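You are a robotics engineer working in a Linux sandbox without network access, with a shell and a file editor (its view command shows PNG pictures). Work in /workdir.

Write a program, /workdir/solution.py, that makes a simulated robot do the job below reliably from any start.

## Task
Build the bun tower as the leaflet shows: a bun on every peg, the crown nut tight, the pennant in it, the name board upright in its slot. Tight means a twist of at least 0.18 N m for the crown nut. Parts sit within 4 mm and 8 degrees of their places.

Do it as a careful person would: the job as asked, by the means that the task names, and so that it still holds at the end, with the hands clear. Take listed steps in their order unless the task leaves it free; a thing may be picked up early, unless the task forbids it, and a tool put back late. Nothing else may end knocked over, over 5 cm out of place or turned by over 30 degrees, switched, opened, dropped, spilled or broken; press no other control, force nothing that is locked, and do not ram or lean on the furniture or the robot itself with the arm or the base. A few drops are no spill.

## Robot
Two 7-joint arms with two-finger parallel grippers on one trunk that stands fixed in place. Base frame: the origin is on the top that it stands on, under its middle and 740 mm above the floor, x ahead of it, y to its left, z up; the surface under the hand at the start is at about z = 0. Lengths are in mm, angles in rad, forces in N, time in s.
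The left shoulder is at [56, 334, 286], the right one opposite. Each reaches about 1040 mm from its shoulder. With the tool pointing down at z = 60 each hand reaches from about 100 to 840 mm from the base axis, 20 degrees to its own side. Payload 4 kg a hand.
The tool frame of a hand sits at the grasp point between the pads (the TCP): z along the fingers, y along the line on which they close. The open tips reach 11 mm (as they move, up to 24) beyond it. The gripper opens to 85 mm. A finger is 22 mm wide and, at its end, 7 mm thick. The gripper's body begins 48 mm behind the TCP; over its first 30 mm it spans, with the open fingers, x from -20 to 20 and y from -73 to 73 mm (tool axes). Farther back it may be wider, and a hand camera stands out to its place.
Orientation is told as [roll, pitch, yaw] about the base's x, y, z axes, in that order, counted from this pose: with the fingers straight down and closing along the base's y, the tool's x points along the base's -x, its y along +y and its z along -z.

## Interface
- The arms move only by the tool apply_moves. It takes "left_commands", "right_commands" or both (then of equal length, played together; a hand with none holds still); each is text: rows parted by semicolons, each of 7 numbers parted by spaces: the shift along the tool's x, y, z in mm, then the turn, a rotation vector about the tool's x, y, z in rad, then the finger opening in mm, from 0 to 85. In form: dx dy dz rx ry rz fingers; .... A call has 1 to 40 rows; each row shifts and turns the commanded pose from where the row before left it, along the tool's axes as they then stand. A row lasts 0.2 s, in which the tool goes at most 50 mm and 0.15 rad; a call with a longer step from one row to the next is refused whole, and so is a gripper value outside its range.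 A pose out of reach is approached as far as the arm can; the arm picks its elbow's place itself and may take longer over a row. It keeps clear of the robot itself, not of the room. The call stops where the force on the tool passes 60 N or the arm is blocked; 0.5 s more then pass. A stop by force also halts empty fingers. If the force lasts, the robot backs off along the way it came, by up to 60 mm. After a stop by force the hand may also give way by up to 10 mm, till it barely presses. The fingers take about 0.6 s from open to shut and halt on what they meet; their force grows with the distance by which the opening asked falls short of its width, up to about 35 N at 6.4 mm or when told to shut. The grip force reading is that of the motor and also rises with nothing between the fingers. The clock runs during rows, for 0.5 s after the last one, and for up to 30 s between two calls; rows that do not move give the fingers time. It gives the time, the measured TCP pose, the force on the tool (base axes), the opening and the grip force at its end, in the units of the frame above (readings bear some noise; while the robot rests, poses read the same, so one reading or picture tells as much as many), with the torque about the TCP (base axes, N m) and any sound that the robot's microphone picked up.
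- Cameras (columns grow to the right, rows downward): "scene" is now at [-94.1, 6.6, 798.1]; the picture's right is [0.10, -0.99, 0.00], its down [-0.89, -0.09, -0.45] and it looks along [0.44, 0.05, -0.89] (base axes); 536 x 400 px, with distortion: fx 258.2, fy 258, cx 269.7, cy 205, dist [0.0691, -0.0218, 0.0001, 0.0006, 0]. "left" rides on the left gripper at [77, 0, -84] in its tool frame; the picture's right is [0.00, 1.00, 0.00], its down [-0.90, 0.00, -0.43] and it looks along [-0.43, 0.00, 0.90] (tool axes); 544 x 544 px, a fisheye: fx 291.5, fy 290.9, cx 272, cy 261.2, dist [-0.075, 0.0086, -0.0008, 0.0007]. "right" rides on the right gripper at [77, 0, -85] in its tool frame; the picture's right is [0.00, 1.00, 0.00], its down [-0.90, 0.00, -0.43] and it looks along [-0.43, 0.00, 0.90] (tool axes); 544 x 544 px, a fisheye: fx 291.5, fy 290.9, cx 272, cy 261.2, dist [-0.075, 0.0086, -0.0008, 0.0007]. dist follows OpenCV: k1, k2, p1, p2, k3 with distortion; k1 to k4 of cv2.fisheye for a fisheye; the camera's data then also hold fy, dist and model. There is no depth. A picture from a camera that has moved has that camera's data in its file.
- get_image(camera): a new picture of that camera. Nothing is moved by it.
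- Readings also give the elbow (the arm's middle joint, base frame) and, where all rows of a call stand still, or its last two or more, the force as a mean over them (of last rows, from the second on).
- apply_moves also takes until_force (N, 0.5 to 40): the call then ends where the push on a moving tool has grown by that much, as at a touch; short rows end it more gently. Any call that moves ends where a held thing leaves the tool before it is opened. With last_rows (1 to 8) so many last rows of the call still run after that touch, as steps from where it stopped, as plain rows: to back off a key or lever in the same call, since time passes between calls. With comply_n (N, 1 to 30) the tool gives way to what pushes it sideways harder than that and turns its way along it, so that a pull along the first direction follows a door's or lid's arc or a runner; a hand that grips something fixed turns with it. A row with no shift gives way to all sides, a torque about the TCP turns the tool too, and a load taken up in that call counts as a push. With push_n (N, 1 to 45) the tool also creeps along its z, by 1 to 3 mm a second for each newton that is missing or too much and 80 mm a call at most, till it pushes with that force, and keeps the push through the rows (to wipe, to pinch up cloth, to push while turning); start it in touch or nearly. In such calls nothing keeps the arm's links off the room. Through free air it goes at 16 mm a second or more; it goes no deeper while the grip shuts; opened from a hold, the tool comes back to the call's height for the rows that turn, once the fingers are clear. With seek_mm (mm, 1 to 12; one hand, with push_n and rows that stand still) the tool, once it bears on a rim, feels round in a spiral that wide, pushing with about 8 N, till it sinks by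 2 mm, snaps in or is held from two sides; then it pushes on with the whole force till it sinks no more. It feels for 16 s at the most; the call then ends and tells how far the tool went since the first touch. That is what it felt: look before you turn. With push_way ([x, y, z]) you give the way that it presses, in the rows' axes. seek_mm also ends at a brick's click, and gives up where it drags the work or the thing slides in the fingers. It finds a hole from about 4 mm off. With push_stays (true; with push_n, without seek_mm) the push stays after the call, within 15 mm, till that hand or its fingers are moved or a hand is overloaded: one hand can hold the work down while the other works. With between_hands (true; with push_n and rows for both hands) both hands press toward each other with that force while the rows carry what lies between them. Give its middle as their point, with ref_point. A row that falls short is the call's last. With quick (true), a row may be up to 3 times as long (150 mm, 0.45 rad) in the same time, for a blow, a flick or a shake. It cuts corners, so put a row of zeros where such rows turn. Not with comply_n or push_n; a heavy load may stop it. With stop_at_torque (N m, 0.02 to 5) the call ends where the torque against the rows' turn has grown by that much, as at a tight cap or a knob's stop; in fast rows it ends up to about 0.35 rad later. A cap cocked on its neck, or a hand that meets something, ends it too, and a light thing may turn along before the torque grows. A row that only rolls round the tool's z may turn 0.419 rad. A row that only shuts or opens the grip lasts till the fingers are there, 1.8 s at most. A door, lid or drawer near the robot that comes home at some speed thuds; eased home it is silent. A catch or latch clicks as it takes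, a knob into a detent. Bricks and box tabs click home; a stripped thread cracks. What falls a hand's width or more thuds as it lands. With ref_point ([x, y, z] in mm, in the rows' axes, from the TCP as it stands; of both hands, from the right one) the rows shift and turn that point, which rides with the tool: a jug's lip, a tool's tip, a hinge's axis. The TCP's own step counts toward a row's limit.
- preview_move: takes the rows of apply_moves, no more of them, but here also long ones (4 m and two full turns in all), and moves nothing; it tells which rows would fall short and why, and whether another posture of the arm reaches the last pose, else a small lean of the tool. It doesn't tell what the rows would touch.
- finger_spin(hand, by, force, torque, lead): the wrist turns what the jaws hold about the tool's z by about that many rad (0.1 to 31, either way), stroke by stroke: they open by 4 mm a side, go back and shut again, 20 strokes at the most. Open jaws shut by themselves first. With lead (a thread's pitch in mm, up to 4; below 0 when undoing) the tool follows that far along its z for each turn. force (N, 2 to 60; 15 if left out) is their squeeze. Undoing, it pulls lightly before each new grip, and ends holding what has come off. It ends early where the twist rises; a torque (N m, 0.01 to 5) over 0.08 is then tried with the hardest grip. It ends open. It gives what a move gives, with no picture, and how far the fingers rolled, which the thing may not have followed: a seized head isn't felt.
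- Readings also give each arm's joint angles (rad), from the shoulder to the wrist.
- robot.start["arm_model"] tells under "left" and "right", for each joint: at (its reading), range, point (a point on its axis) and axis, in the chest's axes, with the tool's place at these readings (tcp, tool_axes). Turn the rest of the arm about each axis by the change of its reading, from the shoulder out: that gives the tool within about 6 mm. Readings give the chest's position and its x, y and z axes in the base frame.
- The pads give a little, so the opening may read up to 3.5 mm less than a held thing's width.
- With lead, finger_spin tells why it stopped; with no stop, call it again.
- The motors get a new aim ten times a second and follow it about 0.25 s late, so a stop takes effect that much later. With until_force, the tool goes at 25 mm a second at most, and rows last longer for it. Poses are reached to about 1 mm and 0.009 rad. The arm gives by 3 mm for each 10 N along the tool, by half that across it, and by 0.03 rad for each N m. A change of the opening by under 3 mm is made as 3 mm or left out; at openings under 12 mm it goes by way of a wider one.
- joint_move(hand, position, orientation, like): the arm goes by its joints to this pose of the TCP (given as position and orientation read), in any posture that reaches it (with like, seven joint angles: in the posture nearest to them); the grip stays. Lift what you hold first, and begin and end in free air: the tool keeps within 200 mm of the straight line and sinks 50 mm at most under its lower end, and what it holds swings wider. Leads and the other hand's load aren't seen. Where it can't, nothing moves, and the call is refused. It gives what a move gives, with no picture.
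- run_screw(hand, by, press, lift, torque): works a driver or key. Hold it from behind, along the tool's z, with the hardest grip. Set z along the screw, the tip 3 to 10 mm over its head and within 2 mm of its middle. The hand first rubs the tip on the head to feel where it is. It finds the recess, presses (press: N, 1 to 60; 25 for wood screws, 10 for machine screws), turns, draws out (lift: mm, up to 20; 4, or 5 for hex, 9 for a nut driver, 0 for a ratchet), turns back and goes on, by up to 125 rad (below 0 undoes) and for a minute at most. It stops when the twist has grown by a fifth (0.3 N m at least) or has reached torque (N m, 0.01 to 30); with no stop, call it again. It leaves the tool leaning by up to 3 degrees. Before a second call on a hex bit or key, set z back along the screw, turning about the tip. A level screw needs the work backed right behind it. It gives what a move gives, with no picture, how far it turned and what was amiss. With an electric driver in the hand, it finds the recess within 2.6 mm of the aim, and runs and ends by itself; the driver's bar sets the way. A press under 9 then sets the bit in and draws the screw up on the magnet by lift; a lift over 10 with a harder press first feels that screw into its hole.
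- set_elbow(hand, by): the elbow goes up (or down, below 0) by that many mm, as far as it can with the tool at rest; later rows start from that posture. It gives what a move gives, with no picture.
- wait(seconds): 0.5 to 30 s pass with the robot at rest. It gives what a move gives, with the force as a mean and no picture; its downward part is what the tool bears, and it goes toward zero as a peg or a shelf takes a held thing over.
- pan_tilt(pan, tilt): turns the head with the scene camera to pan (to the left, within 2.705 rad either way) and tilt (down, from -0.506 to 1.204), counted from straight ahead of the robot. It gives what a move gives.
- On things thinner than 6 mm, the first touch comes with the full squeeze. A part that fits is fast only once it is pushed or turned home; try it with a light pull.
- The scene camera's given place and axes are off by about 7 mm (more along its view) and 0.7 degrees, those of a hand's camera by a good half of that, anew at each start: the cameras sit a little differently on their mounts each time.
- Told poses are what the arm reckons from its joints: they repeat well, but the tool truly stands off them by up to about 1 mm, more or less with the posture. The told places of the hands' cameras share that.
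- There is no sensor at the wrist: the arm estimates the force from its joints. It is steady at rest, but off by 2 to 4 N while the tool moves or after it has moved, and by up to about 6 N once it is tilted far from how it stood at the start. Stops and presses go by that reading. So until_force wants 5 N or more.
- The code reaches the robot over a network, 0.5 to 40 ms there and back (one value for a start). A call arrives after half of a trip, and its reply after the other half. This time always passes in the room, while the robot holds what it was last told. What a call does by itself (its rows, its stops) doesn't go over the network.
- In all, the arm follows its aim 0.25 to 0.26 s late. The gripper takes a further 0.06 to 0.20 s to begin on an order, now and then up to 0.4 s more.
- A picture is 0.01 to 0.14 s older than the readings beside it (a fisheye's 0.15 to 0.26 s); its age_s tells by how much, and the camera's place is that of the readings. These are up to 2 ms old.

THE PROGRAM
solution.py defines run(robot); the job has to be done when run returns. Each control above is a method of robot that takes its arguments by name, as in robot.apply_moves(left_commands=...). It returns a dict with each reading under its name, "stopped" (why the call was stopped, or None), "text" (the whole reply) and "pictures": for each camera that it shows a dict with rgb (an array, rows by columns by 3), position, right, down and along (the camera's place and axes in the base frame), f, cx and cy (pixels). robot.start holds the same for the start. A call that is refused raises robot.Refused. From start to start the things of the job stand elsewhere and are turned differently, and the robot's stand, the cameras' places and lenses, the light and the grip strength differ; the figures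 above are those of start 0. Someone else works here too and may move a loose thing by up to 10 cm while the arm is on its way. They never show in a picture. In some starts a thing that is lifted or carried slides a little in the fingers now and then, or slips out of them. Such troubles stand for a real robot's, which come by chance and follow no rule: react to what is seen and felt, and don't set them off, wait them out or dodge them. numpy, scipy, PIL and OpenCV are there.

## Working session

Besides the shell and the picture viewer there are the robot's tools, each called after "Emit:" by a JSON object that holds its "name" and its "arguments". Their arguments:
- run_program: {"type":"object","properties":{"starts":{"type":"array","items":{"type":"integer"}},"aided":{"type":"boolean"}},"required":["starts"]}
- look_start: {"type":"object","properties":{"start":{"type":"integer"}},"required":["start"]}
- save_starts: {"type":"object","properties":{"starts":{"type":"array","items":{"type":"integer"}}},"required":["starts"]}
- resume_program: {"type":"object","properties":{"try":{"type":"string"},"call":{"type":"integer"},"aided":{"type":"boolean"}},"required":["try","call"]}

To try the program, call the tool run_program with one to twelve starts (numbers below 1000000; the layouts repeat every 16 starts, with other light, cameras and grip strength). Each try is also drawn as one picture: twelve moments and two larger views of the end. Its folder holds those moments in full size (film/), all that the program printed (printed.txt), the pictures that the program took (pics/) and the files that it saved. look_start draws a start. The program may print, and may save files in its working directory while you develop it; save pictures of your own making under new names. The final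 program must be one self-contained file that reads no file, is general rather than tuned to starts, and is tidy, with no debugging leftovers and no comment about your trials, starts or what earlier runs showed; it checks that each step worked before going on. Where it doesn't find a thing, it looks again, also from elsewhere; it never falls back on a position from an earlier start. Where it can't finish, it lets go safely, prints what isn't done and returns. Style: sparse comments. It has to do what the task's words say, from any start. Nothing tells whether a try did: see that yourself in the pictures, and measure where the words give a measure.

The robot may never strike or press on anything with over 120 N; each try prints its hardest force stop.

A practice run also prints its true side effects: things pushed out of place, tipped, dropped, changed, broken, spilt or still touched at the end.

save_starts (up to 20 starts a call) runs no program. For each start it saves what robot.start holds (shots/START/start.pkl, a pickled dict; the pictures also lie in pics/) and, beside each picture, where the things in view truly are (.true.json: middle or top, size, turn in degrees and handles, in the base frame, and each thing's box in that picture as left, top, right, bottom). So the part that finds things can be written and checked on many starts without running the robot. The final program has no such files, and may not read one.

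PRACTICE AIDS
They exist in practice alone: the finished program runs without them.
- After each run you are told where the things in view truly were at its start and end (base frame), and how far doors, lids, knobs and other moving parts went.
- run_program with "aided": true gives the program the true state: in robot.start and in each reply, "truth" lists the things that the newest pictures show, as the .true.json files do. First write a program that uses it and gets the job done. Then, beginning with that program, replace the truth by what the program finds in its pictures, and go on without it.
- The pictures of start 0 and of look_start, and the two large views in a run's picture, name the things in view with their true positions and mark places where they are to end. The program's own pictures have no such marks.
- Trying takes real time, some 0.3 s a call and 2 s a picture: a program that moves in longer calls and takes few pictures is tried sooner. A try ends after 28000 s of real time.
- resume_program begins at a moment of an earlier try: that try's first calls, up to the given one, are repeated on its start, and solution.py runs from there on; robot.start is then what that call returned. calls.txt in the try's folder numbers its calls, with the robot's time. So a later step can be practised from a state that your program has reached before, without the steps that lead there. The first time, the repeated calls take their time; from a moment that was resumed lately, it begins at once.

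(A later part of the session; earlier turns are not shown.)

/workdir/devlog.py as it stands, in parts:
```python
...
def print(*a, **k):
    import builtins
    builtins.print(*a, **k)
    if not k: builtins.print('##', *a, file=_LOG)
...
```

Emit:
{"name": "run_program", "arguments": {"starts": [17,18,20,21,23,24,26,27,28,29,30,19]}}

```text
start 17: the simulator could not run this start; take another

start 18: the program did not end by itself; ended at 73 s after 22 calls; force stops 0; side effects: none; picture: runs/019_start18/film.png
truly, at the start (base frame, mm): bun tower base middle [317.0, -116.0, 92.0], turned -88.0 degrees; wide tower tier middle [334.0, -316.0, 26.0], turned -81.0 degrees; small tower tier middle [327.0, -490.0, 26.0], turned -98.0 degrees; model bun middle [301.0, 243.0, 16.0], turned 177.0 degrees; model bun middle [262.0, 104.0, 16.0], turned 84.0 degrees; model bun middle [400.0, 333.0, 16.0], turned -91.0 degrees; model bun middle [211.0, 294.0, 16.0], turned -25.0 degrees; model bun middle [463.0, 35.0, 16.0], turned -2.0 degrees; model bun middle [582.0, 252.0, 16.0], turned 159.0 degrees; model bun middle [120.0, 169.0, 16.0], turned -100.0 degrees; model bun middle [390.0, 238.0, 16.0], turned -85.0 degrees; model bun middle [452.0, 114.0, 16.0], turned 25.0 degrees; model bun middle [186.0, 33.0, 16.0], turned -51.0 degrees; model bun middle [365.0, 119.0, 16.0], turned 42.0 degrees; model bun middle [323.0, 344.0, 16.0], turned -87.0 degrees; pennant middle [500.0, -345.0, 43.0], turned 10.0 degrees
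truly, at the end (base frame, mm): bun tower base middle [317.0, -116.0, 92.0], turned -88.0 degrees; wide tower tier middle [334.0, -316.0, 26.0], turned -81.0 degrees; small tower tier middle [327.0, -490.0, 26.0], turned -98.0 degrees; model bun middle [301.0, 243.0, 16.0], turned 177.0 degrees; model bun middle [262.0, 104.0, 16.0], turned 84.0 degrees; model bun middle [400.0, 333.0, 16.0], turned -91.0 degrees; model bun middle [211.0, 294.0, 16.0], turned -25.0 degrees; model bun middle [463.0, 35.0, 16.0], turned -2.0 degrees; model bun middle [582.0, 252.0, 16.0], turned 159.0 degrees; model bun middle [120.0, 169.0, 16.0], turned -100.0 degrees; model bun middle [390.0, 238.0, 16.0], turned -85.0 degrees; model bun middle [452.0, 114.0, 16.0], turned 25.0 degrees; model bun middle [186.0, 33.0, 16.0], turned -51.0 degrees; model bun middle [365.0, 119.0, 16.0], turned 42.0 degrees; model bun middle [323.0, 344.0, 16.0], turned -87.0 degrees; pennant middle [500.0, -345.0, 43.0], turned 10.0 degrees

start 20: the program ran to its end; ended at 1440 s after 464 calls; force stops 0; side effects: none; picture: runs/019_start20/film.png
truly, at the start (base frame, mm): bun tower base middle [369.0, -50.0, 92.0], turned -85.0 degrees; wide tower tier middle [249.0, -285.0, 26.0], turned -22.0 degrees; small tower tier middle [552.0, -391.0, 26.0], turned 27.0 degrees; model bun middle [406.0, 220.0, 16.0], turned -6.0 degrees; model bun middle [328.0, 301.0, 16.0], turned -150.0 degrees; model bun middle [271.0, 390.0, 16.0], turned -106.0 degrees; model bun middle [310.0, 207.0, 16.0], turned -175.0 degrees; model bun middle [164.0, -48.0, 16.0], turned 175.0 degrees; model bun middle [168.0, 53.0, 16.0], turned 177.0 degrees; model bun middle [455.0, 128.0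, 16.0], turned -35.0 degrees; model bun middle [498.0, 245.0, 16.0], turned 87.0 degrees; model bun middle [319.0, 104.0, 16.0], turned 144.0 degrees; model bun middle [186.0, 175.0, 16.0], turned -176.0 degrees; model bun middle [631.0, 280.0, 16.0], turned -71.0 degrees; model bun middle [166.0, 256.0, 16.0], turned -101.0 degrees; pennant middle [552.0, -278.0, 43.0], turned 3.0 degrees
truly, at the end (base frame, mm): bun tower base middle [370.0, -51.0, 92.0], turned -85.0 degrees; wide tower tier middle [381.0, -50.0, 96.0], turned 4.0 degrees; small tower tier middle [380.0, -50.0, 148.0], turned 35.0 degrees; model bun middle [415.0, -11.0, 92.0], turned 10.0 degrees; model bun middle [419.0, -83.0, 92.0], turned 108.0 degrees; model bun middle [357.0, -17.0, 144.0], turned 141.0 degrees; model bun middle [405.0, -109.0, 40.0], turned 161.0 degrees; model bun middle [325.0, -16.0, 40.0], turned 63.0 degrees; model bun middle [332.0, -92.0, 40.0], turned 159.0 degrees; model bun middle [395.0, 12.0, 40.0], turned -46.0 degrees; model bun middle [347.0, -88.0, 92.0], turned -23.0 degrees; model bun middle [444.0, -45.0, 40.0], turned 148.0 degrees; model bun middle [343.0, -16.0, 92.0], turned -169.0 degrees; model bun middle [421.0, -46.0, 144.0], turned -21.0 degrees; model bun middle [364.0, -87.0, 144.0], turned -38.0 degrees; pennant middle [381.0, -72.0, 223.0], turned -88.0 degrees
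wide tier: the fingers did not close on it
wide tier: it is not where it was
bun: the left arm stopped on its way
bun: it is not where it was
bun: it is not where it was
bun: it is not where it was
bun: the right arm stopped on its way
bun: it is not where it was
bun: it is not where it was
bun: it is not where it was
bun: it is not where it was
bun: the right arm stopped on its way
bun: it is not where it was
crown nut: no good way to take it was seen
crown nut: it was set down to be taken another way
name board: it did not go in
The bun tower is built.

start 21: the program ran to its end; ended at 1090 s after 327 calls; force stops 0; side effects: none; picture: runs/019_start21/film.png
truly, at the start (base frame, mm): bun tower base middle [335.0, -268.0, 92.0], turned -85.0 degrees; wide tower tier middle [108.0, -504.0, 26.0], turned -83.0 degrees; small tower tier middle [410.0, -611.0, 26.0], turned 176.0 degrees; model bun middle [123.0, -251.0, 16.0], turned -18.0 degrees; model bun middle [108.0, 84.0, 16.0], turned 81.0 degrees; model bun middle [328.0, -31.0, 16.0], turned -1.0 degrees; model bun middle [31.0, -121.0, 16.0], turned 126.0 degrees; model bun middle [251.0, -422.0, 16.0], turned 101.0 degrees; model bun middle [338.0, 79.0, 16.0], turned -57.0 degrees; model bun middle [509.0, 27.0, 16.0], turned -61.0 degrees; model bun middle [431.0, 113.0, 16.0], turned -58.0 degrees; model bun middle [301.0, -124.0, 16.0], turned 139.0 degrees; model bun middle [181.0, -86.0, 16.0], turned 37.0 degrees; model bun middle [435.0, 21.0, 16.0], turned 29.0 degrees; model bun middle [439.0, -62.0, 16.0], turned 174.0 degrees; pennant middle [354.0, -508.0, 43.0], turned -26.0 degrees
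truly, at the end (base frame, mm): bun tower base middle [335.0, -267.0, 92.0], turned -85.0 degrees; wide tower tier middle [346.0, -266.0, 96.0], turned 6.0 degrees; small tower tier middle [346.0, -267.0, 148.0], turned -85.0 degrees; model bun middle [292.0, -233.0, 40.0], turned 136.0 degrees; model bun middle [329.0, -304.0, 144.0], turned 72.0 degrees; model bun middle [370.0, -325.0, 40.0], turned -112.0 degrees; model bun middle [385.0, -264.0, 144.0], turned -44.0 degrees; model bun middle [361.0, -204.0, 40.0], turned 121.0 degrees; model bun middle [385.0, -298.0, 92.0], turned -96.0 degrees; model bun middle [314.0, -305.0, 92.0], turned 5.0 degrees; model bun middle [322.0, -235.0, 144.0], turned -85.0 degrees; model bun middle [409.0, -261.0, 40.0], turned 158.0 degrees; model bun middle [377.0, -226.0, 92.0], turned 25.0 degrees; model bun middle [306.0, -233.0, 92.0], turned -9.0 degrees; model bun middle [297.0, -307.0, 40.0], turned 137.0 degrees; pennant middle [346.0, -289.0, 224.0], turned -88.0 degrees
bun: the left arm stopped on its way
name board: no good way to take it was seen
name board: it was set down to be taken another way
The bun tower is built.

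start 23: the simulator could not run this start; take another

start 24: the program ran to its end; ended at 1006 s after 306 calls; force stops 0; side effects: none; picture: runs/019_start24/film.png
truly, at the start (base frame, mm): bun tower base middle [353.0, -28.0, 92.0], turned -92.0 degrees; wide tower tier middle [258.0, -252.0, 26.0], turned -156.0 degrees; small tower tier middle [482.0, -415.0, 26.0], turned 6.0 degrees; model bun middle [125.0, -52.0, 16.0], turned -6.0 degrees; model bun middle [112.0, 55.0, 16.0], turned 112.0 degrees; model bun middle [278.0, 275.0, 16.0], turned -48.0 degrees; model bun middle [131.0, 186.0, 16.0], turned -168.0 degrees; model bun middle [535.0, 176.0, 16.0], turned 170.0 degrees; model bun middle [315.0, 122.0, 16.0], turned -177.0 degrees; model bun middle [591.0, 332.0, 16.0], turned -34.0 degrees; model bun middle [467.0, 107.0, 16.0], turned 100.0 degrees; model bun middle [200.0, 100.0, 16.0], turned 80.0 degrees; model bun middle [364.0, 194.0, 16.0], turned -125.0 degrees; model bun middle [193.0, 274.0, 16.0], turned -40.0 degrees; model bun middle [318.0, 366.0, 16.0], turned -24.0 degrees; pennant middle [434.0, -283.0, 43.0], turned -20.0 degrees
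truly, at the end (base frame, mm): bun tower base middle [353.0, -29.0, 92.0], turned -92.0 degrees; wide tower tier middle [364.0, -29.0, 96.0], turned 179.0 degrees; small tower tier middle [365.0, -29.0, 148.0], turned 28.0 degrees; model bun middle [381.0, -91.0, 40.0], turned -23.0 degrees; model bun middle [329.0, 7.0, 92.0], turned 157.0 degrees; model bun middle [328.0, -64.0, 92.0], turned -2.0 degrees; model bun middle [401.0, -66.0, 92.0], turned 113.0 degrees; model bun middle [402.0, 7.0, 92.0], turned 153.0 degrees; model bun middle [428.0, -32.0, 40.0], turned -120.0 degrees; model bun middle [344.0, -63.0, 144.0], turned 170.0 degrees; model bun middle [311.0, -64.0, 40.0], turned 3.0 degrees; model bun middle [314.0, 11.0, 40.0], turned 82.0 degrees; model bun middle [405.0, -31.0, 144.0], turned -101.0 degrees; model bun middle [346.0, 6.0, 144.0], turned -83.0 degrees; pennant middle [364.0, -51.0, 224.0], turned -94.0 degrees; name board middle [260.0, -24.0, 30.0], turned -92.0 degrees
bun: it is not where it was
The bun tower is built.

start 26: the simulator could not run this start; take another

start 27: the program ran to its end; ended at 1192 s after 355 calls; force stops 0; side effects: none; picture: runs/019_start27/film.png
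truly, at the start (base frame, mm): bun tower base middle [365.0, -80.0, 92.0], turned -96.0 degrees; wide tower tier middle [304.0, -276.0, 26.0], turned -91.0 degrees; small tower tier middle [336.0, -474.0, 26.0], turned -14.0 degrees; model bun middle [468.0, 224.0, 16.0], turned 100.0 degrees; model bun middle [400.0, 314.0, 16.0], turned -49.0 degrees; model bun middle [557.0, 400.0, 16.0], turned -89.0 degrees; model bun middle [210.0, 345.0, 16.0], turned -178.0 degrees; model bun middle [379.0, 88.0, 16.0], turned -30.0 degrees; model bun middle [282.0, 224.0, 16.0], turned -109.0 degrees; model bun middle [316.0, 298.0, 16.0], turned -143.0 degrees; model bun middle [539.0, 229.0, 16.0], turned -5.0 degrees; model bun middle [218.0, 147.0, 16.0], turned -95.0 degrees; model bun middle [243.0, 74.0, 16.0], turned -114.0 degrees; model bun middle [167.0, -4.0, 16.0], turned 129.0 degrees; model bun middle [336.0, 430.0, 16.0], turned -2.0 degrees; pennant middle [447.0, -329.0, 43.0], turned 0.0 degrees
truly, at the end (base frame, mm): bun tower base middle [362.0, -73.0, 92.0], turned -94.0 degrees; wide tower tier middle [373.0, -73.0, 96.0], turned -3.0 degrees; small tower tier middle [373.0, -73.0, 148.0], turned 27.0 degrees; model bun middle [411.0, -39.0, 92.0], turned -2.0 degrees; model bun middle [406.0, -112.0, 92.0], turned -97.0 degrees; model bun middle [351.0, -106.0, 144.0], turned 133.0 degrees; model bun middle [413.0, -75.0, 144.0], turned 84.0 degrees; model bun middle [436.0, -77.0, 40.0], turned -109.0 degrees; model bun middle [388.0, -135.0, 40.0], turned -113.0 degrees; model bun middle [335.0, -107.0, 92.0], turned -164.0 degrees; model bun middle [339.0, -34.0, 92.0], turned -6.0 degrees; model bun middle [318.0, -107.0, 40.0], turned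 -99.0 degrees; model bun middle [323.0, -32.0, 40.0], turned 79.0 degrees; model bun middle [355.0, -37.0, 144.0], turned -169.0 degrees; pennant middle [370.0, -95.0, 224.0], turned -95.0 degrees; name board middle [268.0, -66.0, 30.0], turned -93.0 degrees
small tier: the fingers did not close on it
small tier: it is not where it was
crown nut: no good way to take it was seen
crown nut: it was set down to be taken another way
The bun tower is built.

start 28: the program ran to its end; ended at 762 s after 266 calls; force stops 0; side effects: none; picture: runs/019_start28/film.png
truly, at the start (base frame, mm): bun tower base middle [311.0, -61.0, 92.0], turned -92.0 degrees; wide tower tier middle [295.0, -255.0, 26.0], turned -91.0 degrees; small tower tier middle [396.0, -438.0, 26.0], turned 144.0 degrees; model bun middle [188.0, 117.0, 16.0], turned 36.0 degrees; model bun middle [329.0, 307.0, 16.0], turned -107.0 degrees; model bun middle [529.0, 259.0, 16.0], turned -12.0 degrees; model bun middle [60.0, 241.0, 16.0], turned -63.0 degrees; model bun middle [302.0, 116.0, 16.0], turned 159.0 degrees; model bun middle [247.0, 210.0, 16.0], turned -119.0 degrees; model bun middle [422.0, 183.0, 16.0], turned -19.0 degrees; model bun middle [159.0, 332.0, 16.0], turned 170.0 degrees; model bun middle [463.0, 22.0, 16.0], turned -16.0 degrees; model bun middle [491.0, 194.0, 16.0], turned -175.0 degrees; model bun middle [497.0, 393.0, 16.0], turned 136.0 degrees; model bun middle [89.0, 125.0, 16.0], turned -118.0 degrees; pennant middle [467.0, -318.0, 43.0], turned -12.0 degrees
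truly, at the end (base frame, mm): bun tower base middle [311.0, -61.0, 92.0], turned -92.0 degrees; wide tower tier middle [321.0, -62.0, 96.0], turned -91.0 degrees; small tower tier middle [322.0, -62.0, 148.0], turned -91.0 degrees; model bun middle [270.0, -22.0, 40.0], turned 153.0 degrees; model bun middle [285.0, -27.0, 92.0], turned 147.0 degrees; model bun middle [284.0, -98.0, 92.0], turned -103.0 degrees; model bun middle [362.0, -62.0, 144.0], turned 11.0 degrees; model bun middle [344.0, -2.0, 40.0], turned 143.0 degrees; model bun middle [357.0, -26.0, 92.0], turned -66.0 degrees; model bun middle [267.0, -97.0, 40.0], turned -126.0 degrees; model bun middle [159.0, 332.0, 16.0], turned 170.0 degrees; model bun middle [386.0, -64.0, 40.0], turned 102.0 degrees; model bun middle [339.0, -123.0, 40.0], turned -158.0 degrees; model bun middle [302.0, -28.0, 144.0], turned -46.0 degrees; model bun middle [357.0, -99.0, 92.0], turned 168.0 degrees; pennant middle [467.0, -318.0, 43.0], turned -12.0 degrees
bun: the fingers did not close on it
bun: it is not where it was
bun: no good way to take it was seen
bun: the left arm stopped on its way
bun: the left arm stopped on its way
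bun: the left arm stopped on its way
bun: the left arm stopped on its way
bun: the left arm stopped on its way
bun: the left arm stopped on its way
bun: the left arm stopped on its way
bun: the left arm stopped on its way
bun: the left arm stopped on its way
bun: the left arm stopped on its way
bun: the left arm stopped on its way
Not done: the bun could not be seated.

start 29: the program did not end by itself; ended at 61 s after 18 calls; force stops 0; side effects: none; picture: runs/019_start29/film.png
truly, at the start (base frame, mm): bun tower base middle [382.0, -78.0, 92.0], turned -84.0 degrees; wide tower tier middle [253.0, -343.0, 26.0], turned 92.0 degrees; small tower tier middle [482.0, -526.0, 26.0], turned -106.0 degrees; model bun middle [152.0, -129.0, 16.0], turned 36.0 degrees; model bun middle [200.0, 145.0, 16.0], turned 156.0 degrees; model bun middle [304.0, 62.0, 16.0], turned -90.0 degrees; model bun middle [405.0, 321.0, 16.0], turned 96.0 degrees; model bun middle [482.0, 82.0, 16.0], turned -177.0 degrees; model bun middle [197.0, 223.0, 16.0], turned -139.0 degrees; model bun middle [200.0, 306.0, 16.0], turned -21.0 degrees; model bun middle [462.0, 194.0, 16.0], turned -44.0 degrees; model bun middle [380.0, 96.0, 16.0], turned 135.0 degrees; model bun middle [637.0, 199.0, 16.0], turned 85.0 degrees; model bun middle [226.0, 56.0, 16.0], turned -62.0 degrees; model bun middle [292.0, 146.0, 16.0], turned 109.0 degrees; pennant middle [485.0, -376.0, 43.0], turned 34.0 degrees
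truly, at the end (base frame, mm): bun tower base middle [382.0, -78.0, 92.0], turned -84.0 degrees; wide tower tier middle [253.0, -343.0, 26.0], turned 92.0 degrees; small tower tier middle [482.0, -526.0, 26.0], turned -106.0 degrees; model bun middle [152.0, -129.0, 16.0], turned 36.0 degrees; model bun middle [200.0, 145.0, 16.0], turned 156.0 degrees; model bun middle [304.0, 62.0, 16.0], turned -90.0 degrees; model bun middle [405.0, 321.0, 16.0], turned 96.0 degrees; model bun middle [482.0, 82.0, 16.0], turned -177.0 degrees; model bun middle [197.0, 223.0, 16.0], turned -139.0 degrees; model bun middle [200.0, 306.0, 16.0], turned -21.0 degrees; model bun middle [462.0, 194.0, 16.0], turned -44.0 degrees; model bun middle [380.0, 96.0, 16.0], turned 135.0 degrees; model bun middle [637.0, 199.0, 16.0], turned 85.0 degrees; model bun middle [226.0, 56.0, 16.0], turned -62.0 degrees; model bun middle [292.0, 146.0, 16.0], turned 109.0 degrees; pennant middle [485.0, -376.0, 43.0], turned 34.0 degrees

start 30: the program ran to its end; ended at 1036 s after 308 calls; force stops 0; side effects: none; picture: runs/019_start30/film.png
truly, at the start (base frame, mm): bun tower base middle [409.0, -69.0, 92.0], turned -93.0 degrees; wide tower tier middle [315.0, -270.0, 26.0], turned -87.0 degrees; small tower tier middle [463.0, -420.0, 26.0], turned 93.0 degrees; model bun middle [282.0, 80.0, 16.0], turned -120.0 degrees; model bun middle [37.0, 153.0, 16.0], turned -67.0 degrees; model bun middle [188.0, -138.0, 16.0], turned -51.0 degrees; model bun middle [363.0, 285.0, 16.0], turned -11.0 degrees; model bun middle [156.0, 166.0, 16.0], turned -57.0 degrees; model bun middle [453.0, 164.0, 16.0], turned -65.0 degrees; model bun middle [234.0, 214.0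, 16.0], turned -178.0 degrees; model bun middle [209.0, 343.0, 16.0], turned 139.0 degrees; model bun middle [351.0, 178.0, 16.0], turned 146.0 degrees; model bun middle [610.0, 261.0, 16.0], turned 141.0 degrees; model bun middle [527.0, 282.0, 16.0], turned -126.0 degrees; model bun middle [513.0, 367.0, 16.0], turned 43.0 degrees; pennant middle [464.0, -314.0, 43.0], turned -6.0 degrees
truly, at the end (base frame, mm): bun tower base middle [409.0, -69.0, 92.0], turned -93.0 degrees; wide tower tier middle [420.0, -69.0, 96.0], turned 178.0 degrees; small tower tier middle [420.0, -69.0, 148.0], turned 147.0 degrees; model bun middle [483.0, -73.0, 40.0], turned 147.0 degrees; model bun middle [398.0, -103.0, 144.0], turned -14.0 degrees; model bun middle [370.0, -29.0, 40.0], turned 28.0 degrees; model bun middle [385.0, -31.0, 92.0], turned -17.0 degrees; model bun middle [443.0, -9.0, 40.0], turned -164.0 degrees; model bun middle [436.0, -131.0, 40.0], turned 179.0 degrees; model bun middle [402.0, -33.0, 144.0], turned -79.0 degrees; model bun middle [367.0, -105.0, 40.0], turned 98.0 degrees; model bun middle [454.0, -107.0, 92.0], turned -89.0 degrees; model bun middle [382.0, -104.0, 92.0], turned -98.0 degrees; model bun middle [460.0, -70.0, 144.0], turned -125.0 degrees; pennant middle [419.0, -92.0, 224.0], turned -93.0 degrees; name board middle [316.0, -64.0, 30.0], turned 87.0 degrees
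bun: it is not where it was
The bun tower is built.

start 19: the program ran to its end; ended at 1133 s after 344 calls; force stops 0; side effects: none; picture: runs/019_start19/film.png
truly, at the start (base frame, mm): bun tower base middle [195.0, -65.0, 92.0], turned -84.0 degrees; wide tower tier middle [271.0, -305.0, 26.0], turned -87.0 degrees; small tower tier middle [471.0, -399.0, 26.0], turned -85.0 degrees; model bun middle [61.0, 172.0, 16.0], turned -4.0 degrees; model bun middle [425.0, -105.0, 16.0], turned 31.0 degrees; model bun middle [231.0, 138.0, 16.0], turned 74.0 degrees; model bun middle [326.0, 343.0, 16.0], turned -172.0 degrees; model bun middle [400.0, 8.0, 16.0], turned -33.0 degrees; model bun middle [354.0, 118.0, 16.0], turned -15.0 degrees; model bun middle [458.0, 338.0, 16.0], turned -64.0 degrees; model bun middle [216.0, 339.0, 16.0], turned -26.0 degrees; model bun middle [489.0, 152.0, 16.0], turned 67.0 degrees; model bun middle [208.0, 227.0, 16.0], turned 179.0 degrees; model bun middle [465.0, 263.0, 16.0], turned 54.0 degrees; model bun middle [380.0, 261.0, 16.0], turned -58.0 degrees; pennant middle [437.0, -305.0, 43.0], turned -3.0 degrees
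truly, at the end (base frame, mm): bun tower base middle [195.0, -66.0, 92.0], turned -84.0 degrees; wide tower tier middle [206.0, -65.0, 96.0], turned 6.0 degrees; small tower tier middle [206.0, -65.0, 148.0], turned 37.0 degrees; model bun middle [232.0, -123.0, 40.0], turned -75.0 degrees; model bun middle [151.0, -33.0, 40.0], turned -100.0 degrees; model bun middle [270.0, -59.0, 40.0], turned 52.0 degrees; model bun middle [182.0, -33.0, 144.0], turned 1.0 degrees; model bun middle [220.0, -2.0, 40.0], turned -54.0 degrees; model bun middle [158.0, -107.0, 40.0], turned -82.0 degrees; model bun middle [191.0, -103.0, 144.0], turned -177.0 degrees; model bun middle [246.0, -97.0, 92.0], turned -50.0 degrees; model bun middle [167.0, -34.0, 92.0], turned -2.0 degrees; model bun middle [238.0, -26.0, 92.0], turned 169.0 degrees; model bun middle [246.0, -61.0, 144.0], turned 116.0 degrees; model bun middle [175.0, -105.0, 92.0], turned -125.0 degrees; pennant middle [210.0, -87.0, 224.0], turned -80.0 degrees
crown nut: no good way to take it was seen
crown nut: the right arm stopped on its way
pennant: it did not go in
The bun tower is built.
```

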